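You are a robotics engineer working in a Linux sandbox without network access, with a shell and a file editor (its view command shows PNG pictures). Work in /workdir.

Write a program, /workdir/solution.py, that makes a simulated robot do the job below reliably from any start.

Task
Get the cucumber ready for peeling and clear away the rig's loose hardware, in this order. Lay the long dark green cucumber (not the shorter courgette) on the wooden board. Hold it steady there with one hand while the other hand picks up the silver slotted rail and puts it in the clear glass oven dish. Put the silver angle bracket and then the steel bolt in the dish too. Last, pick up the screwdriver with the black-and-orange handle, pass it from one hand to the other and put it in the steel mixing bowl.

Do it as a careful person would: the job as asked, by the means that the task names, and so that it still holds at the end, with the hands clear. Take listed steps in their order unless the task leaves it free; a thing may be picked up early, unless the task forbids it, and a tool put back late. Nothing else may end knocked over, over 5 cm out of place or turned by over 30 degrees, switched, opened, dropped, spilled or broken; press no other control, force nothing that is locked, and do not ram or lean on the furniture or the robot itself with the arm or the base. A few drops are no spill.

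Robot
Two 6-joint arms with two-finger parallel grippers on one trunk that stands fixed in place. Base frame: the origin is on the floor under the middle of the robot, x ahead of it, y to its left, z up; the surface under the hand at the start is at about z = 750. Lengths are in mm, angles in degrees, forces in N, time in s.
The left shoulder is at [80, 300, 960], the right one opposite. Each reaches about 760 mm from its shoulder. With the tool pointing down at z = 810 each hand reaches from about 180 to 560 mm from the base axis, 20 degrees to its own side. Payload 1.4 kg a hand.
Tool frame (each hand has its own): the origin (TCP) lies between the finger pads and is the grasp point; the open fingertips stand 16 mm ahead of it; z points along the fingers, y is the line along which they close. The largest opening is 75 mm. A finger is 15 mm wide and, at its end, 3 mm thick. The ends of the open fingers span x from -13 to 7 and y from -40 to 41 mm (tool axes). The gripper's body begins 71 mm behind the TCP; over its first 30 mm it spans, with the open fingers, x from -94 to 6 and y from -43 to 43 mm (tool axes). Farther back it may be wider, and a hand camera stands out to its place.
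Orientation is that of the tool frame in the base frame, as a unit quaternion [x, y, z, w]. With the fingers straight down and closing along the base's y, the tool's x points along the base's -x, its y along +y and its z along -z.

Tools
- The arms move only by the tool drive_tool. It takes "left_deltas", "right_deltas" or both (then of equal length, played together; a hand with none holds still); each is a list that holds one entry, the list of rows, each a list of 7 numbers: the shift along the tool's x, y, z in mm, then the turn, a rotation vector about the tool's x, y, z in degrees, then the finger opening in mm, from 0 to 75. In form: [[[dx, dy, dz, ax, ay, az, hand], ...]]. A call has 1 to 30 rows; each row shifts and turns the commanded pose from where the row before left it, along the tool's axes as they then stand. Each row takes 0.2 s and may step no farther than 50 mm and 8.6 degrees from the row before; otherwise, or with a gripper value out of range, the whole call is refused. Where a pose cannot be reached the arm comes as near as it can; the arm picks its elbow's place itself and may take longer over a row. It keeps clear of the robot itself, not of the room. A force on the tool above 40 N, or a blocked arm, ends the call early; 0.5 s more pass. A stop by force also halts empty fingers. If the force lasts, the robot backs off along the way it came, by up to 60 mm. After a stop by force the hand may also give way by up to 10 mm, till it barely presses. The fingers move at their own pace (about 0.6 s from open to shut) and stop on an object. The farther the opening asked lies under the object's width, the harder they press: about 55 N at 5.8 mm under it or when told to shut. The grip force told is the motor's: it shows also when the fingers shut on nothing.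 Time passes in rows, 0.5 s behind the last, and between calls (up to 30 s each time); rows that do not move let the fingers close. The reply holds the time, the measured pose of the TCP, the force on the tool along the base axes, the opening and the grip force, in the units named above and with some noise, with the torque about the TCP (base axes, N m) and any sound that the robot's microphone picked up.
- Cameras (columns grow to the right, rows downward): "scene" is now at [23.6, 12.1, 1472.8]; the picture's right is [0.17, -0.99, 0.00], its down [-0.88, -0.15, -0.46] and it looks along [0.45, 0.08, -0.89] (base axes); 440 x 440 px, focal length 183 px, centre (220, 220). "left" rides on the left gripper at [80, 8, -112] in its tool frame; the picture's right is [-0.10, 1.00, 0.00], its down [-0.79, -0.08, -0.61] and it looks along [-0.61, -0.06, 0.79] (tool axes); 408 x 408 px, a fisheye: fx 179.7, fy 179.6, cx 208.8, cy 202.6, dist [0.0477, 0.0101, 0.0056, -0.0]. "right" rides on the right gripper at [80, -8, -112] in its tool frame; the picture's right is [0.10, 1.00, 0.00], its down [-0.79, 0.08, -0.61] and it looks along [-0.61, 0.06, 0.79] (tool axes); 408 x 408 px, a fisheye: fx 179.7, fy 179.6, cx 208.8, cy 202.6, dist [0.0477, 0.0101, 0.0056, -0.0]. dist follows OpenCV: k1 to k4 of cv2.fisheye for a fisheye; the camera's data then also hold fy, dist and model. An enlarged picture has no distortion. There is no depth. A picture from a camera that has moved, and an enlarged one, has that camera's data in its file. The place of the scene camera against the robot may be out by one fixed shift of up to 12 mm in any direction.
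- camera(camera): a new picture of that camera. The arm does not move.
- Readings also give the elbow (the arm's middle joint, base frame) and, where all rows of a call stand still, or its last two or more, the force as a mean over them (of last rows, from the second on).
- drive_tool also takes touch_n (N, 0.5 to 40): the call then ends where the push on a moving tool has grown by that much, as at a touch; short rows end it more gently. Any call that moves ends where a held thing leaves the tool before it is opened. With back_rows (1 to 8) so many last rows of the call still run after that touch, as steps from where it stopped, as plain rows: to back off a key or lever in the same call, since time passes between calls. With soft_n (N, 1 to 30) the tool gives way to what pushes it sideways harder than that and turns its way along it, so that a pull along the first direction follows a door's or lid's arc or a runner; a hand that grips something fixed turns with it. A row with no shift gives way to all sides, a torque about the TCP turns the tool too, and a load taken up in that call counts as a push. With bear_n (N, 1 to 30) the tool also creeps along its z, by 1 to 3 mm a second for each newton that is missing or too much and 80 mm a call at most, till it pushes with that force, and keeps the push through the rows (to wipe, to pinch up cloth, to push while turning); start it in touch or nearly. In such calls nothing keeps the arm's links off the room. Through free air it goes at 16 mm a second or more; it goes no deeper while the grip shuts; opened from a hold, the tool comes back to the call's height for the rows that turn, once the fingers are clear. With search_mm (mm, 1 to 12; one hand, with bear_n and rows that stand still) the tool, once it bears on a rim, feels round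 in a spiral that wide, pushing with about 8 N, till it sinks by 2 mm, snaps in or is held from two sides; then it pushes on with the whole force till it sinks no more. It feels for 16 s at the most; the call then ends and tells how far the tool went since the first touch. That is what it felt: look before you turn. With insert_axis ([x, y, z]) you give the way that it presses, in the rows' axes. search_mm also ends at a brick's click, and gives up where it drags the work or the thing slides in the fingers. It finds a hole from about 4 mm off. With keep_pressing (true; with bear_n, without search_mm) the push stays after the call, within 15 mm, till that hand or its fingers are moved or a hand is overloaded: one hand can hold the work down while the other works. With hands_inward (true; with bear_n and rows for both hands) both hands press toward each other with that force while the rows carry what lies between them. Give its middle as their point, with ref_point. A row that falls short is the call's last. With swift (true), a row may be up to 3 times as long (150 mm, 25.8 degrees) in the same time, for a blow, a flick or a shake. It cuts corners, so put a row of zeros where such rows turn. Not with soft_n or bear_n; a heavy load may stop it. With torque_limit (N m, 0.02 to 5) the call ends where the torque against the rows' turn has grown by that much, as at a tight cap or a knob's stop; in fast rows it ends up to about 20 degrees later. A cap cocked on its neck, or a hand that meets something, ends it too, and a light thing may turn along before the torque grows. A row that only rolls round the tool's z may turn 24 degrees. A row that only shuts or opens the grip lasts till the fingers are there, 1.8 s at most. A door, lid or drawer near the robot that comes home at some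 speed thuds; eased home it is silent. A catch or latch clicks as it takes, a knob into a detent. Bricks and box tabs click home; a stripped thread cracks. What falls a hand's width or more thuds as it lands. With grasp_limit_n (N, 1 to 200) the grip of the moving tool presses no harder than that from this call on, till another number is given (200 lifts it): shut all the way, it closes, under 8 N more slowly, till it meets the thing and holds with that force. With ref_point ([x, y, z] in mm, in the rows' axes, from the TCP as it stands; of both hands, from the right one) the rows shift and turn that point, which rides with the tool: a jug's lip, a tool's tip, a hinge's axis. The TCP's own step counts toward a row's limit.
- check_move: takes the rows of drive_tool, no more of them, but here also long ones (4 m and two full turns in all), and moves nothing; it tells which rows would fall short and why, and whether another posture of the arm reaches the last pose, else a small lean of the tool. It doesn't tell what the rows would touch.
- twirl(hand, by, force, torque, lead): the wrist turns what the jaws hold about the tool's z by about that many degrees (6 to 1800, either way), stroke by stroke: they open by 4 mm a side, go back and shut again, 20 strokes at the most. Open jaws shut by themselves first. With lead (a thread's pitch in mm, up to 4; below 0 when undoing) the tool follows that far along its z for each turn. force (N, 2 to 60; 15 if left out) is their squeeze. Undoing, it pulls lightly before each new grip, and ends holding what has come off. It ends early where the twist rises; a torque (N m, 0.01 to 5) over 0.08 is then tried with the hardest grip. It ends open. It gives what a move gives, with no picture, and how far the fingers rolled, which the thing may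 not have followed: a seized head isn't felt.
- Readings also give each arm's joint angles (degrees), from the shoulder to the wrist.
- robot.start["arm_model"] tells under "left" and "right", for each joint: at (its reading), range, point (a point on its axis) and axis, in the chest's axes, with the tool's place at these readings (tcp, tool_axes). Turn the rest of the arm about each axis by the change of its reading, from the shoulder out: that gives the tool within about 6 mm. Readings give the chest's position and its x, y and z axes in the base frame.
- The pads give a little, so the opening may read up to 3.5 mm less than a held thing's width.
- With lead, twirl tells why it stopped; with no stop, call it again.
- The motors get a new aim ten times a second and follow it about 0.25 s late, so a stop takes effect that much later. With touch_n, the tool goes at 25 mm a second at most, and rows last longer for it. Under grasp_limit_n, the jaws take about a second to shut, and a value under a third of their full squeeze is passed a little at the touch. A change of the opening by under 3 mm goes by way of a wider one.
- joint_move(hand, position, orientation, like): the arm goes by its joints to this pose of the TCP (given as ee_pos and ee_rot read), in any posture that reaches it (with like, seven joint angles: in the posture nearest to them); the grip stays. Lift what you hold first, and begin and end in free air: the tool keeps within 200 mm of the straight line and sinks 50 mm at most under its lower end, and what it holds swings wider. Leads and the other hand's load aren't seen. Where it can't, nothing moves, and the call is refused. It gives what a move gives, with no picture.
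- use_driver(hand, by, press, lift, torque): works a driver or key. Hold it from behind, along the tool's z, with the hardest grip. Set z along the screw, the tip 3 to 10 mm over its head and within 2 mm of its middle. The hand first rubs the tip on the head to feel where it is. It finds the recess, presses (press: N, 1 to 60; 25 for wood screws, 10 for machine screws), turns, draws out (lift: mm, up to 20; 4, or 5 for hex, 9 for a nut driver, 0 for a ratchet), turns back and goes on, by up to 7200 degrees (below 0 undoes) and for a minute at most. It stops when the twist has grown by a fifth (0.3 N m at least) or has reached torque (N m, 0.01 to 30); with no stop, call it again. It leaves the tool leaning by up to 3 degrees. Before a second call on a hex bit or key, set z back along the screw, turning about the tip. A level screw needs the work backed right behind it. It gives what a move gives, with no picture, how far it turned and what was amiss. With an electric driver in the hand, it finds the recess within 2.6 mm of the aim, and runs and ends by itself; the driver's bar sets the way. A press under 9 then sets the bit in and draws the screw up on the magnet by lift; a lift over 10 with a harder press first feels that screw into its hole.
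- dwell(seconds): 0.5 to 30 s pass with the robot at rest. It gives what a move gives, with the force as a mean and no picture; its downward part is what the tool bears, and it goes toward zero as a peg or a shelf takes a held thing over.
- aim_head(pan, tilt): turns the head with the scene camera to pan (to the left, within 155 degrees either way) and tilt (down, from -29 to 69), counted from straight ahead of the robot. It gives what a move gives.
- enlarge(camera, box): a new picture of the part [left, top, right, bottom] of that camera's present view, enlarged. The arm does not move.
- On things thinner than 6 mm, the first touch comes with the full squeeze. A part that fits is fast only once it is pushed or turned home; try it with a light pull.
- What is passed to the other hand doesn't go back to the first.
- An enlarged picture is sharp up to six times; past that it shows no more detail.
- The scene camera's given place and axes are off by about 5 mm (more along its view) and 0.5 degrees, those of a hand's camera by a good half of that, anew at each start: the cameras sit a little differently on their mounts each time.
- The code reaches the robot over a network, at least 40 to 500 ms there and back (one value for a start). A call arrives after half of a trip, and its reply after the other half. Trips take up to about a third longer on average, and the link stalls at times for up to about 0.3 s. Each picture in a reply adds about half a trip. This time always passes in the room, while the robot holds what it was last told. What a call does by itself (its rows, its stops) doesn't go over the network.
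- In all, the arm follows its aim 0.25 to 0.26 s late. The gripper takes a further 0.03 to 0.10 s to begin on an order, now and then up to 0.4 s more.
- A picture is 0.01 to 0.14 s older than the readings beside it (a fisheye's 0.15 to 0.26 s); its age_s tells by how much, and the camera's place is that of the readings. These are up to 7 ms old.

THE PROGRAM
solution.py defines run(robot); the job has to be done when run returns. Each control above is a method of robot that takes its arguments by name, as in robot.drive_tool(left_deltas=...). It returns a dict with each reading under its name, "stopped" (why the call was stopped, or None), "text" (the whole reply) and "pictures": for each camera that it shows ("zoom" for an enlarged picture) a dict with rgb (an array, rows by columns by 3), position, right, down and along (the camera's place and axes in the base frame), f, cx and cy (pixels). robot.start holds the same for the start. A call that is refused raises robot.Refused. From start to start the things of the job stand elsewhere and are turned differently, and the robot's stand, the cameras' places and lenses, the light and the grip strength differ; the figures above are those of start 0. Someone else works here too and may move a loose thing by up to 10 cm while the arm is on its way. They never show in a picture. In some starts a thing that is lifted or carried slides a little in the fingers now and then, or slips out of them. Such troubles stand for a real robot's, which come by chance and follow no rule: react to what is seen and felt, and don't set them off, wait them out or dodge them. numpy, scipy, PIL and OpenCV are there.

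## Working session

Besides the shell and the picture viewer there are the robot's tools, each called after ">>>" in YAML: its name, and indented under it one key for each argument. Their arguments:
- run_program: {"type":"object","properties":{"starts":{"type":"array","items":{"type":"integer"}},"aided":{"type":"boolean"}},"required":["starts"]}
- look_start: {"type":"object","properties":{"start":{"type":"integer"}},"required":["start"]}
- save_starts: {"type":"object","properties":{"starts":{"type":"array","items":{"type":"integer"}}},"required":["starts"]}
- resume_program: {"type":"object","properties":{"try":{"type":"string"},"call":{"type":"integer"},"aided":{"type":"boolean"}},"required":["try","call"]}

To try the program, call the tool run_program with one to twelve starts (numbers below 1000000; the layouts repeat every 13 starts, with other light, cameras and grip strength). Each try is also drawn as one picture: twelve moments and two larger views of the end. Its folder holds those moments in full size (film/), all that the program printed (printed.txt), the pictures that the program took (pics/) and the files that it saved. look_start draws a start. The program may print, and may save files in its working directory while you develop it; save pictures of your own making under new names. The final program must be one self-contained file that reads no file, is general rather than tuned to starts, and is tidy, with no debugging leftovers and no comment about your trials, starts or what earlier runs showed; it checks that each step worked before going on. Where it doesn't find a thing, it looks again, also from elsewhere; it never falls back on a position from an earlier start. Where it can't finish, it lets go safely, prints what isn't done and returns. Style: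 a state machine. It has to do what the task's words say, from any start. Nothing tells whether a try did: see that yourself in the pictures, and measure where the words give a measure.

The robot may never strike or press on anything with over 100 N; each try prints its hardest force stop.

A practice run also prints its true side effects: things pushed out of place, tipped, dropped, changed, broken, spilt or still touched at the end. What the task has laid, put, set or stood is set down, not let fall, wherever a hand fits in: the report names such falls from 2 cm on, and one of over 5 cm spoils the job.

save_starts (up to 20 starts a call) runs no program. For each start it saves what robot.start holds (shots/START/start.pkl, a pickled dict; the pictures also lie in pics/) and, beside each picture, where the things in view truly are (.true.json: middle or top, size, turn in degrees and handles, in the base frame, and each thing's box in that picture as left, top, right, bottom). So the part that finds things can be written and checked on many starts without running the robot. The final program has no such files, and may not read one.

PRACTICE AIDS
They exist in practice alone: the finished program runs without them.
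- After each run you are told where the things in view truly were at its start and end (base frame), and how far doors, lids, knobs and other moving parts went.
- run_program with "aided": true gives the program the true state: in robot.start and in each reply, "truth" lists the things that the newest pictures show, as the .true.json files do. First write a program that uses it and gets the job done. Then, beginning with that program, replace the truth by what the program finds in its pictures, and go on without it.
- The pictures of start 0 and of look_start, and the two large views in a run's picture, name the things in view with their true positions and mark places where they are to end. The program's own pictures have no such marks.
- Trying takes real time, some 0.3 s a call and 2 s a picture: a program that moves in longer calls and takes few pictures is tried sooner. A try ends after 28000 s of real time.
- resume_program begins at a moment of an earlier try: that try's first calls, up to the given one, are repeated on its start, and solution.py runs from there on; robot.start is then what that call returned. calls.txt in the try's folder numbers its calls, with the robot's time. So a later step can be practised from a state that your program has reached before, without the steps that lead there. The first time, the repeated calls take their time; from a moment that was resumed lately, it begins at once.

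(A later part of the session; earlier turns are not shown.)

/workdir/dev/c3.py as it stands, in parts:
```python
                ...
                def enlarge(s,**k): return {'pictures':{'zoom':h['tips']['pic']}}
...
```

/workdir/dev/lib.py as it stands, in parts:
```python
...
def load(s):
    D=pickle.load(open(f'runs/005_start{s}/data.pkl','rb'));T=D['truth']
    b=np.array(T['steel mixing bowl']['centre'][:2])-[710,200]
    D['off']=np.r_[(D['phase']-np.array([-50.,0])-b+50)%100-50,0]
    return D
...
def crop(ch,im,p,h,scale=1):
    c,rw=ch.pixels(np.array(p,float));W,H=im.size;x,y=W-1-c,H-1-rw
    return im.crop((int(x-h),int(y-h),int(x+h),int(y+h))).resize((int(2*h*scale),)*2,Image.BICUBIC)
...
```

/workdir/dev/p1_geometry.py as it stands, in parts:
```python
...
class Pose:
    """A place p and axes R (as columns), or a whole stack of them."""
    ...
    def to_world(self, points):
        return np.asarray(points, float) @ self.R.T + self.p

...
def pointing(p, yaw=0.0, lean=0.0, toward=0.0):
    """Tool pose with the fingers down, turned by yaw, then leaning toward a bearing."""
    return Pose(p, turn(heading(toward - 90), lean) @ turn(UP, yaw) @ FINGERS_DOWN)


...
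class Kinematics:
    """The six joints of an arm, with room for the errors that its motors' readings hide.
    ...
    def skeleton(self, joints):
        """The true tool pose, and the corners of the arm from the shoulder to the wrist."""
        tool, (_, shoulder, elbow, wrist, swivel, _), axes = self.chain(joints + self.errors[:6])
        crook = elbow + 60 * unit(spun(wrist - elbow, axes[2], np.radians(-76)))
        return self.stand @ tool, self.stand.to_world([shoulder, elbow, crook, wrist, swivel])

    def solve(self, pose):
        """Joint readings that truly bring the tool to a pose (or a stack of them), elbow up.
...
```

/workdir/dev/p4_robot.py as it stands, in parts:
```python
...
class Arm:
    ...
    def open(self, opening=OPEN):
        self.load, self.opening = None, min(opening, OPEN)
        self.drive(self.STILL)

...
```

```bash
cd /workdir; cat dev/p1_geometry.py | sed -n 1,200p
```

```text
"""Get the cucumber ready for peeling and clear away the rig's loose hardware.

The lines ruled on the table serve as a gauge that sets the cameras and the arms right. Pictures are
laid out on the table's plane, where outlines of the things' shapes are fitted to their colours. Grasps,
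places and ways between them are planned with the arms' kinematics. A state machine (Job) works through
the errands, checks each step, and gets clear and looks again when one has failed.

Lengths are in mm, poses in the robot's base frame.
"""

import collections
import contextlib
import enum
import functools
import itertools

import cv2
import numpy as np
from scipy.spatial.transform import Rotation

TABLE = 750.0           # height of the table top
PITCH = 100.0           # spacing of the lines ruled on the table
UP = np.array([0.0, 0.0, 1.0])
FINGERS_DOWN = np.diag([-1.0, 1.0, -1.0])
OPEN = 75.0


# ---------------------------------------------------------------- geometry

def rotation(vector):
    """Rotation matrix of a rotation vector in radians."""
    return cv2.Rodrigues(np.asarray(vector, float))[0]


def turn(axis, degrees):
    return rotation(np.radians(degrees) * np.asarray(axis, float))


def rotvec(matrix):
    return Rotation.from_matrix(matrix).as_rotvec()


def unit(vector):
    return np.asarray(vector, float) / (np.linalg.norm(vector) + 1e-12)


def heading(degrees):
    return np.array([np.cos(np.radians(degrees)), np.sin(np.radians(degrees)), 0.0])


def bearing(vector):
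    return float(np.degrees(np.arctan2(vector[1], vector[0])))


def dot(first, second):
    return (first * second).sum(-1)


def spun(vectors, axis, angles):
    """Vectors turned about an axis by angles in radians."""
    angles = np.asarray(angles)[..., None]
    along = dot(vectors, axis)[..., None] * axis
    return along + (vectors - along) * np.cos(angles) + np.cross(axis, vectors) * np.sin(angles)


def angle_about(axis, first, second):
    """Radians by which first must turn about the axis to lie over second."""
    return np.arctan2(np.cross(first, second) @ axis, dot(first, second) - (first @ axis) * (second @ axis))


class Pose:
    """A place p and axes R (as columns), or a whole stack of them."""

    def __init__(self, p=(0, 0, 0), R=None):
        self.p = np.array(p, float)
        self.R = np.eye(3) if R is None else np.array(R, float)

    def __matmul__(self, other):
        return Pose(self.p + (self.R @ other.p[..., None])[..., 0], self.R @ other.R)

    def __getitem__(self, index):
        return Pose(self.p[index], np.broadcast_to(self.R, self.p.shape + (3,))[index])

    def inverse(self):
        return Pose(-self.R.T @ self.p, self.R.T)

    def to_world(self, points):
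        return np.asarray(points, float) @ self.R.T + self.p

    def to_local(self, points):
        return (np.asarray(points, float) - self.p) @ self.R

    def shifted(self, vector):
        return Pose(self.p + vector, self.R)

    def raised(self, height):
        return self.shifted(height * UP)

    def backed(self, distance):
        """This tool pose, drawn back along its fingers."""
        return self.shifted(-distance * self.R[..., 2])

    def nudged(self, step):
        """This pose after a shift and a turn about its own origin, both in base axes."""
        return Pose(self.p + step[:3], rotation(step[3:]) @ self.R)

    def step_to(self, other):
        return np.r_[other.p - self.p, rotvec(other.R @ self.R.T)]


def attitudes(yaws, pitches, rolls):
    """The rotation matrices for all combinations of these angles."""
    return Rotation.from_euler("ZYX", list(itertools.product(yaws, pitches, rolls)), degrees=True).as_matrix()


def upright(x, y, z, yaw):
    return Pose([x, y, z], turn(UP, yaw))


def pointing(p, yaw=0.0, lean=0.0, toward=0.0):
    """Tool pose with the fingers down, turned by yaw, then leaning toward a bearing."""
    return Pose(p, turn(heading(toward - 90), lean) @ turn(UP, yaw) @ FINGERS_DOWN)


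# ---------------------------------------------------------------- cameras

class View:
    """One picture with its lens, and the pose it was truly taken from."""

    def __init__(self, picture):
        self.rgb = picture["rgb"].astype(np.float32)
        u, _, v = np.linalg.svd(np.array([picture[k] for k in ("right", "down", "along")], float).T)
        self.pose = Pose(picture["position"], u @ v)
        self.focal = np.array([picture["f"], picture.get("fy", picture["f"])], float)
        self.centre = np.array([picture["cx"], picture["cy"]], float) - 0.5
        self.fisheye = picture["dist"] if picture.get("model") == "fisheye" else None
        self.size = self.rgb.shape[0]
        self.hidden = np.zeros(self.rgb.shape[:2], np.uint8)
        if self.fisheye is not None:
            rows, columns = np.indices(self.hidden.shape)
            self.hidden[np.hypot(columns - self.centre[0], rows - self.centre[1]) > 0.5 * self.size] = 1

    def project(self, points):
        local = self.pose.to_local(points)
        if self.fisheye is None:
            return self.centre + self.focal * local[..., :2] / np.maximum(local[..., 2:], 1.0)
        radius = np.hypot(local[..., 0], local[..., 1]) + 1e-9
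        angle = np.arctan2(radius, local[..., 2])
        bent = angle * np.polyval([*self.fisheye[::-1], 1.0], angle ** 2)
        return self.centre + self.focal * local[..., :2] * (bent / radius)[..., None]

    def rays(self, pixels):
        """Directions in the base frame through these pixels."""
        flat = (np.asarray(pixels, float) - self.centre) / self.focal
        if self.fisheye is None:
            return np.concatenate([flat, np.ones_like(flat[..., :1])], -1) @ self.pose.R.T
        bent = np.linalg.norm(flat, axis=-1, keepdims=True) + 1e-9
        angle = bent
        for _ in range(6):
            angle = bent / np.polyval([*self.fisheye[::-1], 1.0], angle ** 2)
        return np.concatenate([flat / bent * np.sin(angle), np.cos(angle)], -1) @ self.pose.R.T

    def hide(self, clouds):
        """Mark what lies behind these convex clouds of points as out of sight."""
        for cloud in clouds:
            cloud = cloud[self.pose.to_local(cloud)[:, 2] > 10]
            if len(cloud) > 2:
                outline = cv2.convexHull(self.project(cloud).clip(-3000, 3000).astype(np.int32))
                cv2.fillConvexPoly(self.hidden, outline, 1)
                cv2.polylines(self.hidden, [outline], True, 1, 5)

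    def sample(self, points):
        """The colours where a grid of points shows, and which of them are in sight."""
        pixels = self.project(points).astype(np.float32)
        columns, rows = np.ascontiguousarray(pixels[..., 0]), np.ascontiguousarray(pixels[..., 1])
        inside = (pixels.min(-1) > 1) & (pixels.max(-1) < self.size - 2)
        inside &= cv2.remap(self.hidden, columns, rows, cv2.INTER_NEAREST) == 0
        return cv2.remap(self.rgb, columns, rows, cv2.INTER_LINEAR), inside


def table_points(centre, half, step):
    """A grid of points on the table, to half (one number, or x and y) around the centre."""
    x, y = np.meshgrid(*[c + np.arange(-h, h + step / 2, step)
                         for c, h in zip(centre[:2], np.broadcast_to(half, 2))], indexing="ij")
    return np.stack([x, y, np.full_like(x, TABLE)], -1)


def chroma(rgb):
    """Redness (log R/G) and yellowness (log G/B): colour apart from brightness."""
    logs = np.log(rgb + 4.0)
    return logs[..., 0] - logs[..., 1], logs[..., 1] - logs[..., 2]


def table_colour(rgb):
    """The table's colour among these pixels (the yellowest thing there is), or None."""
    red, yellow = chroma(rgb)
    warm = (red > 0.15) & (red < 0.6) & (yellow > 0.55)
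    if warm.sum() < 500:
        return None
    return np.median(rgb[warm & (yellow > np.percentile(yellow[warm], 85) - 0.15)], 0)
```

```bash
cd /workdir; wc -l runs/015_start46/calls.txt; sed -n '1,3p' runs/015_start46/calls.txt | cut -c1-250; ls runs/015_start46/pics | awk -F_ '{print $1}' | uniq | tr '\n' ' ' | cut -c1-900; echo; dev/L 016_start46 150 400 "look\|tips" | grep -n "==\|set_down\|TROUBLE\|feel" | head -60
```

```text
331 runs/015_start46/calls.txt
1 1.3 s aim_head
2 1.5 s camera
3 1.8 s enlarge
000 002 003 005 007 008 011 013 015 016 017 018 019 020 021 022 026 027 043 044 051 052 070 071 073 074 090 091 096 100 101 113 114 120 121 139 140 149 150 162 163 169 170 187 188 192 193 206 207 213 214 226 227 244 245 260 261 272 273 287 288 291 292 293 294 295 296 297 299 300 314 315 327 328 331 332 333 334 335 336 337 339 340 350 351 

1:[154] right feel [614 -283 810] left 0.0 err [1.2 -0 1 ]
7:[159] == CHECK bracket
9:[161] == FIND bolt
10:[161] == PICK bolt
18:[172] right feel [417 -147 792] left 0.0 err [4.1 1.1 2.1]
24:[180] right feel [417 -147 768] left 0.0 err [0.6 -0.9 -0.2]
27:[183] == PLACE bolt
57:[221] set_down [688 -321 785] lean38 yaw83 low 756.0
62:[230] right feel [688 -321 797] left 0.0 err [2.3 0.1 1.4]
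69:[236] == CHECK bolt
71:[238] == FIND screwdriver
72:[238] == PICK screwdriver
79:[249] right feel [460 -330 806] left 0.0 err [1.1 -0.6 2.5]
84:[255] right feel [460 -330 768] left 0.0 err [2.4 -0.7 1.7]
89:[260] == HAND_OVER screwdriver
98:[275] left feel [345 -123 851] left 0.0 err [1.1 0.5 -0.3]
104:[280] == PLACE screwdriver
106:[286] set_down [659 237 808] lean31 yaw-94 low 759.3
111:[296] left feel [659 237 820] left 0.0 err [5 -0.3 -1.9]
119:[303] == CHECK screwdriver
121:[305] == REVIEW screwdriver
128:[312] == FINISH screwdriver
```

View /workdir/runs/015_start46/film.png

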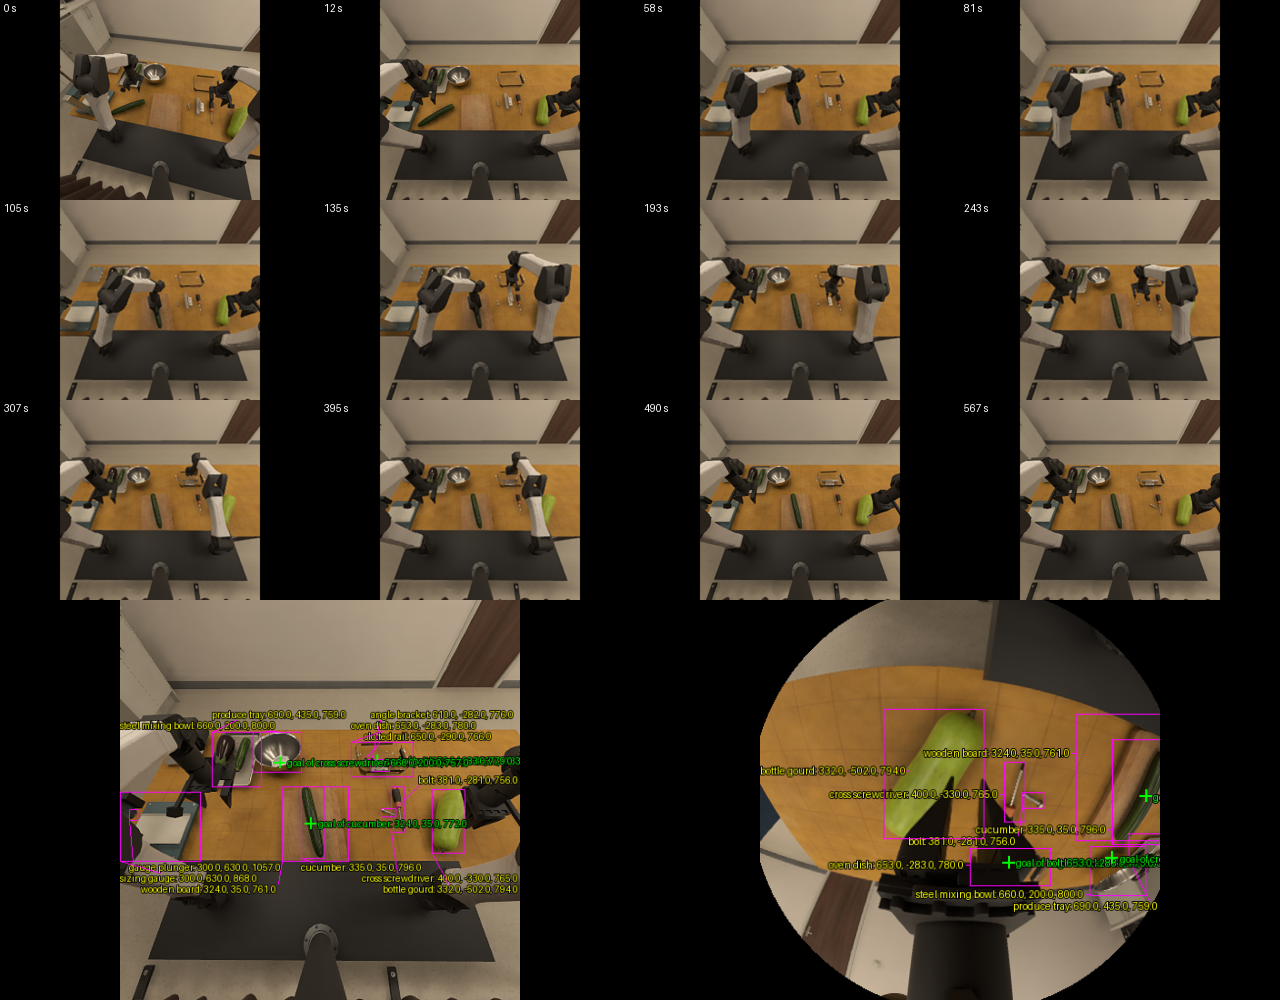

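```bash
cd /workdir; sed -n '170,262p' runs/015_start46/calls.txt | awk '{printf "%s:%s:%s ", $1,$2,substr($4,1,3)}'; echo; ls runs/015_start46/pics | grep -v json | sed -n '/^1[6-9]\|^2[0-9]/p' | tr '\n' ' '; cat dev/P.py; cat dev/D.py
```

```text
170:255.5:dri 171:256.8:dri 172:258.1:dri 173:259.2:dri 174:260.4:dri 175:260.6:cam 176:261.1:enl 177:262.9:dri 178:266.0:dri 179:271.5:dri 180:272.9:dri 181:273.1:cam 182:273.6:enl 183:275.5:dri 184:277.0:dri 185:278.3:dri 186:279.4:dri 187:280.7:dri 188:282.2:dri 189:283.5:dri 190:285.0:dri 191:291.4:dri 192:297.9:dri 193:298.1:cam 194:298.6:enl 195:300.4:dri 196:301.5:dri 197:303.0:dri 198:304.4:dri 199:305.7:dri 200:306.9:dri 201:308.5:dri 202:309.8:dri 203:311.5:dri 204:312.8:dri 205:314.3:dri 206:315.7:dri 207:322.0:dri 208:328.6:dri 209:328.8:cam 210:329.4:enl 211:331.2:dri 212:332.3:dri 213:333.9:dri 214:335.0:dri 215:336.3:dri 216:337.6:dri 217:338.9:dri 218:340.2:dri 219:341.5:dri 220:343.0:dri 221:344.3:dri 222:350.6:dri 223:357.2:dri 224:357.4:cam 225:357.9:enl 226:360.1:dri 227:361.4:dri 228:362.7:dri 229:364.0:dri 230:365.3:dri 231:366.9:dri 232:368.1:dri 233:374.5:dri 234:381.0:dri 235:381.2:cam 236:381.7:enl 237:383.7:dri 238:385.1:dri 239:386.4:dri 240:387.5:dri 241:389.0:dri 242:390.3:dri 243:391.8:dri 244:393.1:dri 245:394.6:dri 246:396.1:dri 247:402.4:dri 248:409.0:dri 249:409.2:cam 250:409.7:enl 251:416.9:dri 252:417.1:cam 253:417.4:enl 254:417.7:enl 255:417.9:enl 256:418.2:enl 257:418.5:enl 258:418.8:enl 259:430.2:dri 260:430.4:cam 261:430.8:enl 262:432.6:dri 
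162_right.png 163_zoom.png 169_right.png 170_zoom.png 187_right.png 188_zoom.png 192_right.png 193_zoom.png 206_right.png 207_zoom.png 213_right.png 214_zoom.png 226_right.png 227_zoom.png 244_right.png 245_zoom.png 260_right.png 261_zoom.png 272_right.png 273_zoom.png 287_right.png 288_zoom.png 291_scene.png 292_zoom.png 293_zoom.png 294_zoom.png 295_zoom.png 296_zoom.png 297_zoom.png 299_right.png # P.py run call [call...] -> list of pics for those calls (via order of picture calls)
import glob,re,sys
def pic(run,call):
    calls=[l.split() for l in open(f'runs/{run}/calls.txt') if l[0].isdigit()]
    fs=sorted(glob.glob(f'runs/{run}/pics/*.png'),key=lambda f:int(f.split('/')[-1].split('_')[0]))
    pc=[int(c[0]) for c in calls if c[3] in('camera','enlarge')]
    fs=fs[len(fs)-len(pc):]
    return fs[pc.index(call)]
if __name__=='__main__':
    sys.path.insert(0,'dev');from mont import mont
    f=[pic(a.split(':')[0],int(a.split(':')[1])) for a in sys.argv[1:]];print(f);mont(f,'view/a.png',min(len(f),3),1.0 if len(f)<4 else .8,labels=sys.argv[1:])
# D.py run from to : drives with a load (index = order of drive calls mapped to call numbers)
import sys,pickle,numpy as np
run=sys.argv[1];a,b=map(int,sys.argv[2:4])
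calls=[int(l.split()[0]) for l in open(f'runs/{run}/calls.txt') if 'drive_tool' in l]
with open(f'runs/{run}/drives.pkl','rb') as h:
    pickle.load(h)
    for n in calls:
        try: d=pickle.load(h)
        except EOFError: break
        if a<=n<=b:
            k=[x for x in d['k'] if x.endswith('deltas')][0];s=k[:-7];r=d['r']
            print(n,f"{r['clock']:.0f}s",s[0],len(d['k'][k][0]),np.round(r[s+'_ee_pos']).astype(int),'w',r[s+'_width'],'g',r[s+'_grasp_force'],'F',np.round(r[s+'_force']).astype(int),list(d['load'].values()),(r['stopped'] or '')[:20])
```

```bash
cd /workdir; cat > solution.py <<'EOF'
import numpy as np
from scipy.spatial.transform import Rotation
np.set_printoptions(precision=1,suppress=True)
def show(r,t):
    print(t,np.array(r['right_ee_pos']),'F',np.array(r['right_force']),'T',np.round(r['right_torque'],2),'q',np.array(r['right_joint angles']).round(),r['right_width'],r.get('stopped'))
def run(robot):
    r=robot.start;show(r,'start')
    R=Rotation.from_quat(r['right_ee_rot']).as_matrix();print(R.round(2).tolist())
    def pics():
        a=robot.camera(camera='right');b=robot.enlarge(camera='scene',box=[245,130,335,220])
        T=a.get('truth');T=T if isinstance(T,list) else (T or {}).get('things',[])
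        print([(x['name'],x['centre'],x.get('yaw'),x.get('tilt')) for x in T if x['name'] in('bolt','oven dish')])
    pics()
    for k in range(12):
        d=R.T@[0,0,-2.5]
        r=robot.drive_tool(right_deltas=[[[*map(float,d),0,0,0,0]]*2+[[0]*7]*2]);show(r,k)
        if k in(5,11): pics()
        if abs(r['right_force'][2])>22: pics();break
EOF
```

```text
(no output)
```

>>> resume_program:
  try: "015_start46"
  call: 184
  aided: true

```text
start 46: the program ran to its end; ended at 297 s after 18 calls; force stops 0; side effects: bolt is still touched; picture: runs/017_start46/film.png
truly, at the start (base frame, mm): cucumber middle [298.0, 344.0, 774.0], turned 125.0 degrees; board top [324.0, 35.0, 772.0], turned -174.0 degrees; slotted rail middle [431.0, -222.0, 760.0], turned 90.0 degrees; oven dish middle [653.0, -283.0, 780.0], turned -87.0 degrees; angle bracket middle [430.0, -253.0, 770.0], turned 90.0 degrees; bolt middle [415.0, -150.0, 759.0], turned 6.0 degrees; cross screwdriver middle [400.0, -330.0, 765.0], turned -180.0 degrees; steel mixing bowl middle [660.0, 200.0, 800.0], turned 90.0 degrees; bottle gourd middle [332.0, -502.0, 794.0], turned 151.0 degrees; wooden board middle [324.0, 35.0, 761.0], turned -174.0 degrees; courgette middle [700.0, 395.0, 776.0], turned 178.0 degrees; produce tray middle [690.0, 435.0, 759.0], turned -179.0 degrees; sizing gauge middle [300.0, 630.0, 868.0], turned 90.0 degrees; aubergine middle [690.0, 475.0, 794.0], turned -177.0 degrees; gauge plunger middle [300.0, 630.0, 1057.0], slid to -0.0 (shut 0.0, open 123.0)
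truly, at the end (base frame, mm): cucumber middle [335.0, 35.0, 796.0], turned -167.0 degrees; board top [324.0, 35.0, 772.0], turned -174.0 degrees; slotted rail middle [650.0, -290.0, 766.0], turned -179.0 degrees; oven dish middle [653.0, -283.0, 780.0], turned -87.0 degrees; angle bracket middle [610.0, -282.0, 776.0], turned 2.0 degrees; bolt middle [712.0, -312.0, 785.0], turned 164.0 degrees; cross screwdriver middle [400.0, -330.0, 765.0], turned -180.0 degrees; steel mixing bowl middle [660.0, 200.0, 800.0], turned 90.0 degrees; gauge plunger middle [300.0, 630.0, 1057.0], slid to -0.0 (shut 0.0, open 123.0); sizing gauge middle [300.0, 630.0, 868.0], turned 90.0 degrees; wooden board middle [324.0, 35.0, 761.0], turned -174.0 degrees; bottle gourd middle [332.0, -502.0, 794.0], turned 151.0 degrees; produce tray middle [690.0, 435.0, 759.0], turned -179.0 degrees
truly, parts that move: gauge plunger slides from 0 (shut) to 123 (open) mm: -0 at the start, -0 to -0 on the way, -0 at the end
start [ 691.7 -317.7  852.4] F [0.5 0.9 1.2] T [0.  0.1 0. ] q [  2.  64.   0.  44.  41.  89. -90.] 7.8 None
[[0.04, -0.86, 0.51], [-1.0, -0.03, 0.03], [-0.01, -0.51, -0.86]]
[('oven dish', [653.0, -283.0, 780.0], -87.0, 0), ('bolt', [705.0, -310.0, 807.0], 167.0, 85)]
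0 [ 689.9 -318.3  842.1] F [-2.9  0.1  0.9] T [-0.   0.1  0. ] q [  2.  64.   0.  46.  40.  89. -90.] 7.8 None
1 [ 688.2 -318.5  832.2] F [ 1.9 -0.5  0.4] T [-0.   0.1 -0. ] q [  2.  64.   0.  47.  39.  89. -90.] 7.8 None
2 [ 691.6 -318.1  831.4] F [4.6 1.  1.7] T [-0.   0.1  0. ] q [  2.  64.   0.  47.  38.  89. -90.] 7.8 None
3 [ 692.9 -318.   831.2] F [ 1.  -0.5  2.1] T [0.1 0.1 0. ] q [  2.  64.   0.  48.  37.  89. -90.] 7.8 None
4 [ 696.6 -318.5  830.9] F [6.2 0.3 3.8] T [0.1 0.1 0. ] q [  2.  65.   0.  48.  35.  90. -90.] 7.8 None
5 [ 696.5 -318.5  830.4] F [8.6 0.3 4.5] T [0.1 0.1 0. ] q [  2.  64.   0.  49.  35.  90. -90.] 7.8 None
[('oven dish', [653.0, -283.0, 780.0], -87.0, 0), ('bolt', [711.0, -311.0, 785.0], 167.0, 84)]
6 [ 695.9 -318.3  829.4] F [-6.  -1.1  4.1] T [0.1 0.1 0. ] q [  2.  64.   0.  49.  34.  90. -90.] 7.8 None
7 [ 696.3 -318.7  828.9] F [1.5 1.5 6. ] T [0.1 0.3 0.1] q [  2.  64.   0.  49.  34.  90. -90.] 7.8 None
8 [ 696.6 -318.5  828.5] F [2.  1.3 8.9] T [0.1 0.3 0.1] q [  2.  64.   0.  49.  34.  90. -90.] 7.8 None
9 [ 696.8 -318.7  827.8] F [1.3 1.6 8.4] T [0.1 0.3 0.1] q [  2.  64.   0.  49.  34.  90. -90.] 7.8 None
10 [ 697.  -318.9  827.5] F [-0.3  0.8 10. ] T [0.1 0.4 0.1] q [  2.  64.   0.  49.  34.  90. -90.] 7.8 None
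11 [ 696.8 -319.   827. ] F [-2.8  0.6 11.8] T [0.1 0.4 0. ] q [  2.  64.   0.  49.  34.  90. -90.] 7.8 None
[('oven dish', [653.0, -283.0, 780.0], -87.0, 0), ('bolt', [712.0, -312.0, 785.0], 164.0, 83)]
```

```bash
cd /workdir; ls runs/017_start46/pics | tail -12; cat dev/mont.py | head -20; python dev/mont.py view/a.png 2 1.5 $(ls runs/017_start46/pics/*.png | tail -4)
```

```text
219_right.json
219_right.png
220_zoom.json
220_zoom.png
228_right.json
228_right.png
229_zoom.json
229_zoom.png
236_right.json
236_right.png
237_zoom.json
237_zoom.png
import sys
from PIL import Image, ImageDraw
def mont(files,out,cols=3,scale=1.0,crop=None,labels=None):
    ims=[Image.open(f).convert('RGB') if isinstance(f,str) else f for f in files]
    if crop: ims=[i.crop(crop) for i in ims]
    ims=[i.resize((int(i.width*scale),int(i.height*scale)),Image.LANCZOS) for i in ims]
    w=max(i.width for i in ims);h=max(i.height for i in ims)
    rows=(len(ims)+cols-1)//cols
    M=Image.new('RGB',(w*cols,h*rows))
    for k,i in enumerate(ims):
        M.paste(i,((k%cols)*w,(k//cols)*h))
        lab=labels[k] if labels else (files[k][-30:] if isinstance(files[k],str) else str(k))
        ImageDraw.Draw(M).text(((k%cols)*w+3,(k//cols)*h+3),lab,fill=(255,255,0))
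    M.save(out)
if __name__=='__main__':
    mont(sys.argv[4:],sys.argv[1],int(sys.argv[2]),float(sys.argv[3]))
```

View /workdir/view/a.png

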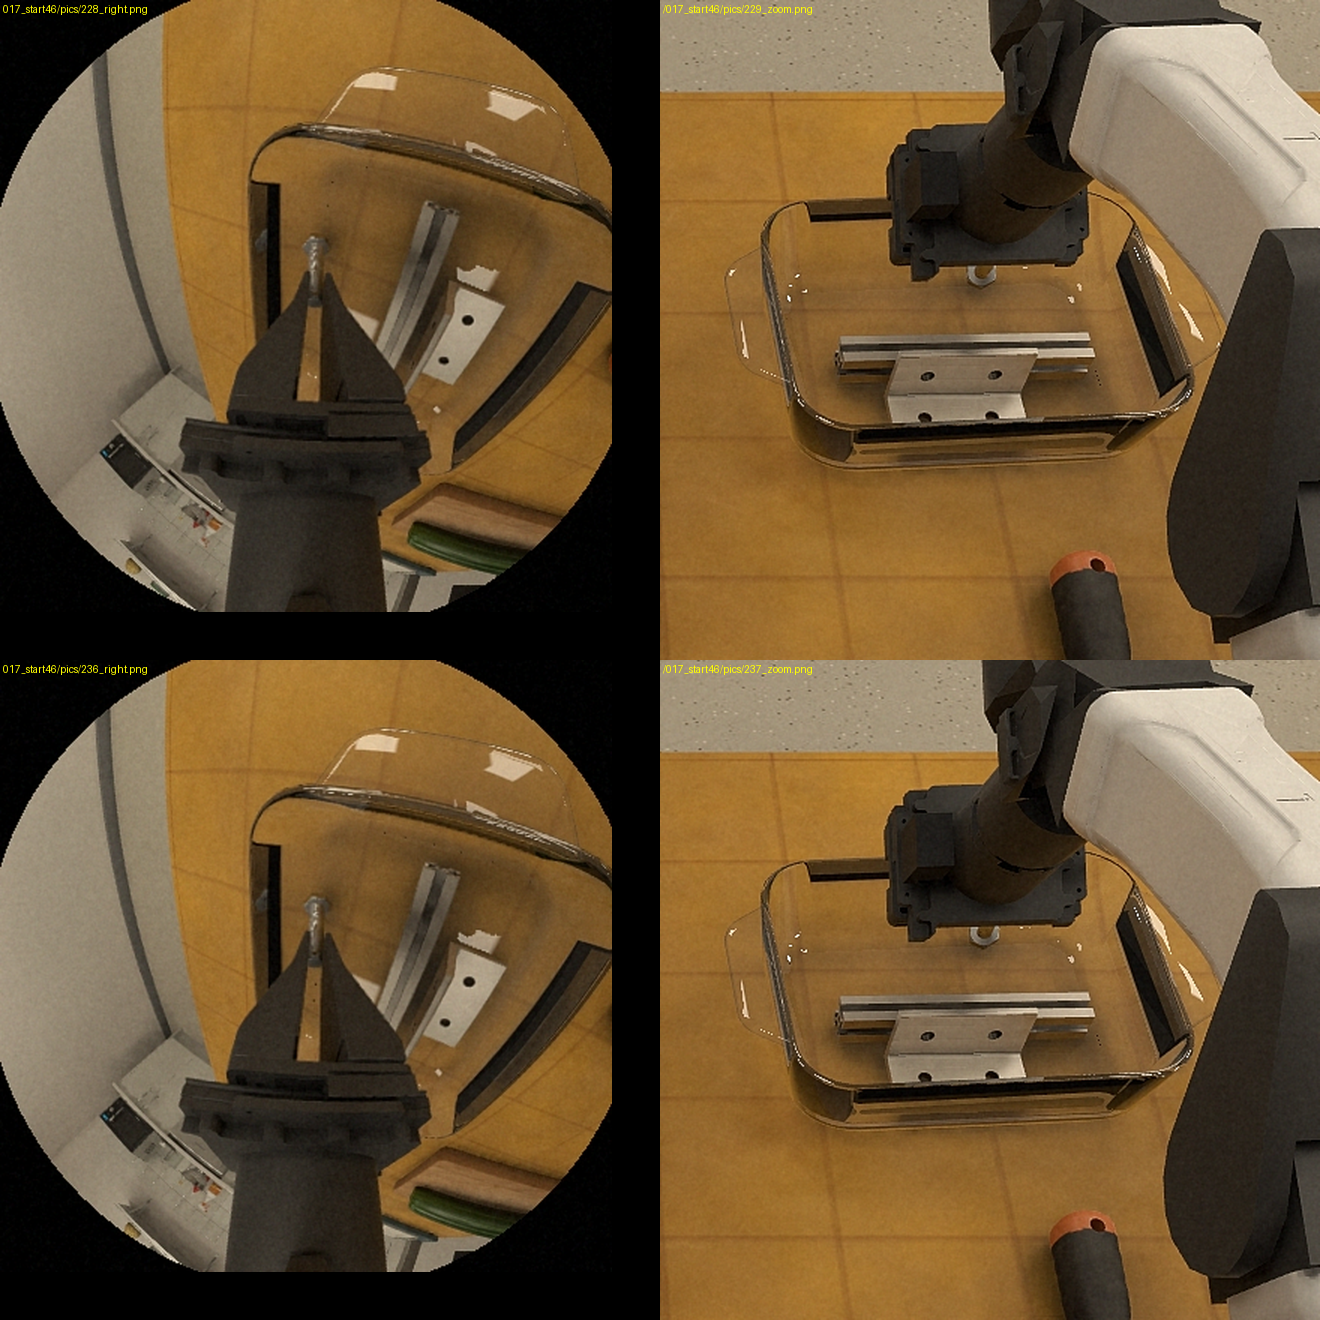

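```bash
cd /workdir; sed -n '/^class Kinematics/,$p' dev/p1_geometry.py; cat dev/lib.py | head -30; python - <<'EOF'
import pickle
s=pickle.load(open('/workdir/shots/7/start.pkl','rb'))
for j in s['arm_model']['right']['joints']: print(j)
EOF
```

```text
class Kinematics:
    """The six joints of an arm, with room for the errors that its motors' readings hide.

    errors holds six joint offsets, then a shift and a turn of the whole arm about the
    place where its tool stood at the start."""

    JOINTS = [0, 1, 3, 4, 5, 6]

    def __init__(self, model, chest):
        self.home = np.radians(model["at"])[self.JOINTS]
        self.limits = np.radians(model["range"])[self.JOINTS]
        self.points = np.array(model["point"])[self.JOINTS] + chest
        self.axes = np.array([unit(model["axis"][j]) for j in self.JOINTS])
        u, _, v = np.linalg.svd(np.array(model["tool_axes"]).T)
        self.tool = Pose(np.array(model["tcp"]) + chest, u @ v)
        self.set_errors(np.zeros(12))

    def set_errors(self, errors):
        self.errors = errors
        spin = rotation(errors[9:])
        bent = self.chain(self.home + errors[:6])[0]
        self.stand = Pose(self.tool.p + errors[6:9] - spin @ bent.p, spin)

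    def chain(self, joints):
        """Tool pose, joint places and joint axes, as the motors would have them."""
        spin, shift, places, axes = np.eye(3), np.zeros(3), [], []
        for point, axis, angle in zip(self.points, self.axes, joints - self.home):
            places.append(spin @ point + shift)
            axes.append(spin @ axis)
            spin = spin @ rotation(axis * angle)
            shift = places[-1] - spin @ point
        return Pose(shift, spin) @ self.tool, np.array(places), np.array(axes)

    def as_read(self, joints):
        return self.chain(joints)[0]

    def true(self, joints):
        return self.stand @ self.chain(joints + self.errors[:6])[0]

    def refine(self, joints, tool):
        """Sharpen coarsely read joint angles by the finer reading of the tool's pose."""
        pose, places, axes = self.chain(joints)
        scale = np.repeat([1.0, 300.0], 3)
        jacobian = np.c_[np.cross(axes, pose.p - places), axes] * scale
        return joints + np.linalg.solve(jacobian @ jacobian.T + 400 * np.eye(6),
                                        jacobian @ (pose.step_to(tool) * scale))

    def skeleton(self, joints):
        """The true tool pose, and the corners of the arm from the shoulder to the wrist."""
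        tool, (_, shoulder, elbow, wrist, swivel, _), axes = self.chain(joints + self.errors[:6])
        crook = elbow + 60 * unit(spun(wrist - elbow, axes[2], np.radians(-76)))
        return self.stand @ tool, self.stand.to_world([shoulder, elbow, crook, wrist, swivel])

    def solve(self, pose):
        """Joint readings that truly bring the tool to a pose (or a stack of them), elbow up.

        Also returns the degrees left to the nearest joint's end: below 0 the pose is out of reach."""
        base, shoulder, elbow, wrist, swivel, roll = self.points
        yaw_axis, pitch_axis, _, _, swivel_axis, roll_axis = self.axes
        moved = self.stand.inverse() @ pose @ self.tool.inverse()
        hub = roll + roll_axis * ((swivel - roll) @ roll_axis)
        outward = moved.p + moved.R @ hub - base
        yaw = angle_about(yaw_axis, hub - base, outward)
        fingers = spun(moved.R @ roll_axis, yaw_axis, -yaw)
        side = pitch_axis @ np.cross(swivel_axis, roll_axis)
        swing = np.arcsin(np.clip(fingers @ pitch_axis * np.sign(side), -1, 1)) \
            - np.arctan(pitch_axis @ roll_axis / side)
        pitch = angle_about(pitch_axis, spun(roll_axis, swivel_axis, swing), fingers)
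        twist = angle_about(roll_axis, (spun(pitch_axis, yaw_axis, yaw)[..., None, :] @ moved.R)[..., 0, :],
                            spun(pitch_axis, swivel_axis, -swing))
        reach = base + spun(outward, yaw_axis, -yaw) - spun(hub - wrist, pitch_axis, pitch) - shoulder
        upper, fore = elbow - shoulder, wrist - elbow
        cosine = (dot(reach, reach) - upper @ upper - fore @ fore) / 2 / np.sqrt((upper @ upper) * (fore @ fore))
        crook = np.arccos(np.clip(cosine, -1, 1))
        bend = crook - angle_about(pitch_axis, upper, fore)
        lift = angle_about(pitch_axis, upper + spun(fore, pitch_axis, bend), reach)
        joints = self.home - self.errors[:6] + np.stack([yaw, lift, bend, pitch - lift - bend, swing, twist], -1)
        room = np.minimum(joints - self.limits[:, 0], self.limits[:, 1] - joints).min(-1)
        return joints, np.minimum(np.degrees(room), np.degrees(crook) - 14)

    def sensitivity(self, joints):
        """How the true tool pose changes with each of the errors."""
        errors, before = self.errors, self.true(joints)
        columns = []
        for change in np.eye(12) * 1e-4:
            self.set_errors(errors + change)
            columns.append(before.step_to(self.true(joints)) / 1e-4)
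        self.set_errors(errors)
        return np.array(columns).T
import pickle,time,glob,os
_d=os.path.dirname(os.path.abspath(__file__))
for _f in sorted(glob.glob(_d+'/p[0-9]_*.py')): exec(compile(open(_f).read(),_f,'exec'))
from PIL import Image,ImageDraw
np.set_printoptions(precision=1,suppress=True,linewidth=200)
def unpack(h):
    v=View(h['pic']);v.pose=Pose(h['p'],h['R']);v.tool=Pose(*h['tool']) if h.get('tool') else None;v.width=h.get('width')
    if v.tool is not None: v.hide([v.tool.to_world(c) for c in jaw_clouds(v.width)])
    return v
NAMES={'cucumber':('cucumber',0),'board':('wooden board',0),'rail':('slotted rail',90),'bracket':('angle bracket',90),'bolt':('bolt',0),'screwdriver':('cross screwdriver',0),'bowl':('steel mixing bowl',0),'dish':('oven dish',0)}
def load(s):
    D=pickle.load(open(f'runs/005_start{s}/data.pkl','rb'));T=D['truth']
    b=np.array(T['steel mixing bowl']['centre'][:2])-[710,200]
    D['off']=np.r_[(D['phase']-np.array([-50.,0])-b+50)%100-50,0]
    return D
def tp(D,n):
    t=D['truth'][NAMES[n][0]];c=np.array(t['centre'])+D['off'];return upright(c[0],c[1],750,t['yaw']+NAMES[n][1])
def err(D,t):
    if t is None: return '   NONE   '
    e=tp(D,t.shape.name).inverse()@t.pose;p=t.shape.period or 1e-9
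    return f"{e.p[0]:.0f},{e.p[1]:.0f},{(bearing(e.R[:,0])+p/2)%p-p/2:.0f} m{t.match:.2f} v{t.visible:.1f}"
def draw(ch,things):
    im=np.clip(ch.image*(150/np.median(ch.image[ch.seen][:,0])),0,255).astype(np.uint8);im[~ch.seen]//=2
    for t in things:
        if t is not None:
            for c in t.clouds(): cv2.polylines(im,[cv2.convexHull(np.round(ch.pixels(c)).astype(np.int32))],True,(0,255,255),1)
    return Image.fromarray(im[::-1,::-1])
SH={s.name:s for s in SEARCH}
NAMES.update(gourd=('bottle gourd',0),gauge=('sizing gauge',90))
def stream(f):Traceback (most recent call last):
  File "<stdin>", line 3, in <module>
KeyError: 'joints'
```

```bash
cd /workdir; cat > dev/e1.py <<'EOF'
from lib import *
s=pickle.load(open('shots/7/start.pkl','rb'))
m=s['arm_model']['right'];print(m['range'],m['at']);print(np.array(m['point']))
K=Kinematics(m,s['chest position'])
R=np.array([[0.04, -0.86, 0.51], [-1.0, -0.03, 0.03], [-0.01, -0.51, -0.86]]);u,_,v=np.linalg.svd(R);R=u@v
for k in range(0,70,10):
    q,room=K.solve(Pose([691.7,-317.7,852.4-k],R));print(k,np.degrees(q),room)
for q in ([2,64,44,41,89,-90],[2,64,49,34,90,-90]):
    t,c=K.skeleton(np.radians(q));print(t.p,c)
EOF
OMP_NUM_THREADS=1 python dev/e1.py
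```

```text
[[-148.0, 173.0], [-88.0, 118.0], [0.0, 0.0], [2.0, 175.0], [-88.0, 88.0], [2.0, 178.0], [-118.0, 118.0]] [0.25, 26.83, 0.0, 93.15, 59.45, 90.39, -0.24]
[[  60.  -300.   -40.9]
 [  80.  -299.9    0. ]
 [  80.  -299.9    0. ]
 [ 199.1 -299.4  235.6]
 [ 441.3 -298.3  165.2]
 [ 481.6 -298.1   91.6]
 [ 442.4 -298.5   55.9]]
0 [  2.2  63.5  44.4  41.4  89.4 -89.8] 16.6114281567121
10 [  2.2  63.9  45.9  39.5  89.4 -89.8] 18.171848851576726
20 [  2.2  64.4  47.3  37.7  89.4 -89.8] 19.511906990125638
30 [  2.2  65.   48.4  35.9  89.4 -89.8] 20.65517736097518
40 [  2.2  65.7  49.4  34.3  89.4 -89.8] 21.61887091454149
50 [  2.2  66.4  50.2  32.7  89.4 -89.8] 22.4157487576639
60 [  2.2  67.3  50.8  31.2  89.4 -89.8] 23.05531421258481
[ 694.  -318.8  850.6] [[  79.9 -299.3  960.1]
 [ 317.  -291.  1075.9]
 [ 335.7 -290.4 1132.9]
 [ 568.4 -282.2 1057.3]
 [ 640.4 -279.7 1014.2]]
[ 698.2 -321.6  833.9] [[  79.9 -299.3  960.1]
 [ 317.  -291.  1075.9]
 [ 340.6 -290.2 1131. ]
 [ 565.8 -282.3 1035.4]
 [ 639.2 -279.7  994.9]]
```

```bash
cd /workdir; cat > dev/e2.py <<'EOF'
from lib import *
s=pickle.load(open('shots/7/start.pkl','rb'))
K=Kinematics(s['arm_model']['left'],s['chest position'])
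for p,l in (([590,-20,830],55),([600,0,850],50),([560,-20,830],60)):
  P=pointing(p,-75,l,-75);q,room=K.solve(P);print(np.degrees(q),room,Rotation.from_matrix(P.R).as_quat().round(4).tolist(),P.to_world([80,8,-112]))
EOF
OMP_NUM_THREADS=1 python dev/e2.py
```

```text
[ 23.   61.9  57.4  19.4  49.8 -36.3] 29.67070186352329 [0.54, 0.7037, -0.2811, 0.3663] [562.1 115.  828.7]
[ 21.7  65.   43.5  36.1  52.1 -40.8] 15.73101147764018 [0.5517, 0.719, -0.2573, 0.3353] [572.2 134.6 860.7]
[ 23.3  53.4  77.6   1.9  47.2 -32.3] 45.21762488950834 [0.5272, 0.6871, -0.3044, 0.3967] [532.3 114.4 816.7]
```

```bash
cd /workdir; cat > solution.py <<'EOF'
import numpy as np
from scipy.spatial.transform import Rotation
np.set_printoptions(precision=1,suppress=True)
def show(r,t):
    print(t,np.array(r['right_ee_pos']),'F',np.array(r['right_force']),'T',np.round(r['right_torque'],2),'q',np.array(r['right_joint angles']),r.get('stopped'))
def run(robot):
    r=robot.start;show(r,'start')
    R=Rotation.from_quat(r['right_ee_rot']).as_matrix()
    robot.joint_move(hand='left',position=[500,60,960],orientation=[0.5517, 0.719, -0.2573, 0.3353])
    robot.joint_move(hand='left',position=[560,-110,865],orientation=[0.5517, 0.719, -0.2573, 0.3353])
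    d=R.T@[0,0,-5]
    for k in range(3):
        r=robot.drive_tool(right_deltas=[[[*map(float,d),0,0,0,0]]*4+[[0]*7]*2]);show(r,k)
    robot.camera(camera='left');robot.enlarge(camera='left',box=[150,30,310,190])
    robot.enlarge(camera='right',box=[150,130,358,338])
EOF
```

```text
(no output)
```

>>> resume_program:
  try: "015_start46"
  call: 184
  aided: true

```text
start 46: the program ran to its end; ended at 286 s after 8 calls; force stops 0; side effects: bolt is still touched; picture: runs/018_start46/film.png
truly, at the start (base frame, mm): cucumber middle [298.0, 344.0, 774.0], turned 125.0 degrees; board top [324.0, 35.0, 772.0], turned -174.0 degrees; slotted rail middle [431.0, -222.0, 760.0], turned 90.0 degrees; oven dish middle [653.0, -283.0, 780.0], turned -87.0 degrees; angle bracket middle [430.0, -253.0, 770.0], turned 90.0 degrees; bolt middle [415.0, -150.0, 759.0], turned 6.0 degrees; cross screwdriver middle [400.0, -330.0, 765.0], turned -180.0 degrees; steel mixing bowl middle [660.0, 200.0, 800.0], turned 90.0 degrees; bottle gourd middle [332.0, -502.0, 794.0], turned 151.0 degrees; wooden board middle [324.0, 35.0, 761.0], turned -174.0 degrees; courgette middle [700.0, 395.0, 776.0], turned 178.0 degrees; produce tray middle [690.0, 435.0, 759.0], turned -179.0 degrees; sizing gauge middle [300.0, 630.0, 868.0], turned 90.0 degrees; aubergine middle [690.0, 475.0, 794.0], turned -177.0 degrees; gauge plunger middle [300.0, 630.0, 1057.0], slid to -0.0 (shut 0.0, open 123.0)
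truly, at the end (base frame, mm): cucumber middle [335.0, 35.0, 796.0], turned -167.0 degrees; board top [324.0, 35.0, 772.0], turned -174.0 degrees; slotted rail middle [650.0, -290.0, 766.0], turned -179.0 degrees; oven dish middle [653.0, -283.0, 780.0], turned -87.0 degrees; angle bracket middle [610.0, -282.0, 776.0], turned 2.0 degrees; bolt middle [711.0, -312.0, 785.0], turned 165.0 degrees; cross screwdriver middle [400.0, -330.0, 765.0], turned -180.0 degrees; steel mixing bowl middle [660.0, 200.0, 800.0], turned 90.0 degrees; wooden board middle [324.0, 35.0, 761.0], turned -174.0 degrees; bottle gourd middle [332.0, -502.0, 794.0], turned 151.0 degrees
truly, parts that move: gauge plunger slides from 0 (shut) to 123 (open) mm: -0 at the start, -0 to -0 on the way, -0 at the end
start [ 691.7 -317.7  852.4] F [0.5 0.9 1.2] T [0.  0.1 0. ] q [  2.2  63.5   0.   44.4  41.4  89.4 -90. ] None
0 [ 692.2 -319.   831.2] F [-0.7  0.1  1.3] T [-0.  0.  0.] q [  2.1  64.5   0.   47.3  37.4  89.4 -90. ] None
1 [ 696.3 -319.   829.1] F [7.3 1.6 7.6] T [0.1 0.2 0.1] q [  2.2  64.    0.   49.9  33.6  89.8 -90. ] None
2 [ 696.1 -318.7  827.1] F [-2.5  1.4 11.9] T [0.1 0.4 0.1] q [  2.4  64.1   0.   50.2  33.1  90.4 -90. ] None
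```

```bash
cd /workdir; python dev/mont.py view/a.png 3 1.2 $(ls runs/018_start46/pics/*.png | tail -3)
```

```text
(no output)
```

View /workdir/view/a.png

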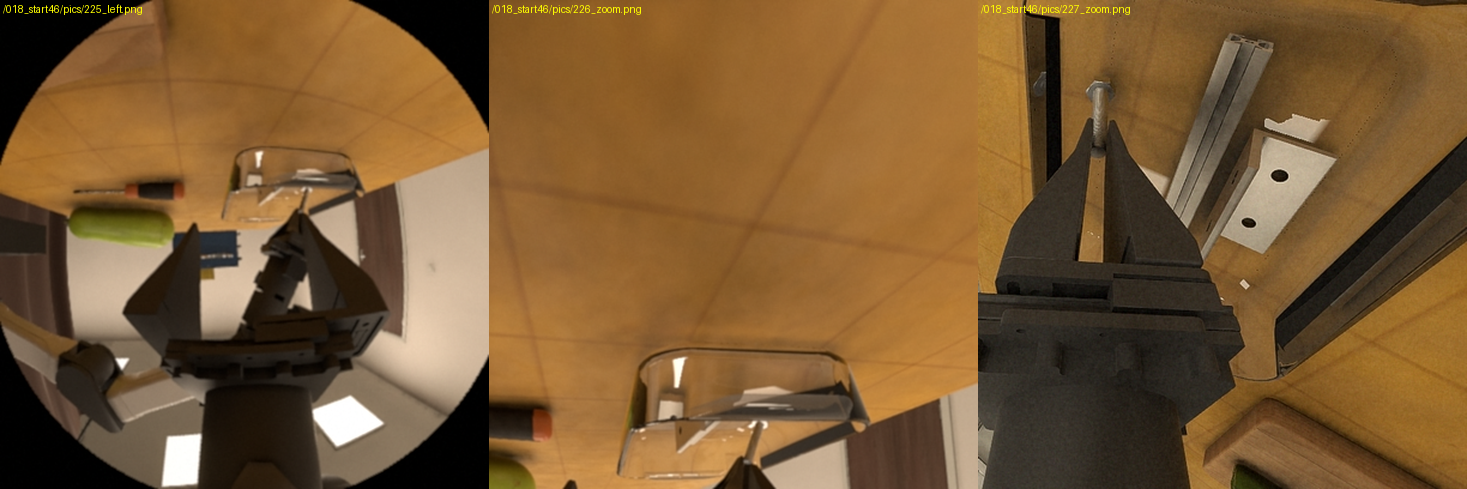

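```bash
cd /workdir; python - <<'EOF'
from PIL import Image
a=Image.open('runs/018_start46/pics/225_left.png').crop((160,110,330,280)).rotate(180).resize((850,850),Image.LANCZOS)
a=a.point(lambda v:int(255*(v/255)**0.6));a.save('view/a.png')
EOF
```

```text
(no output)
```

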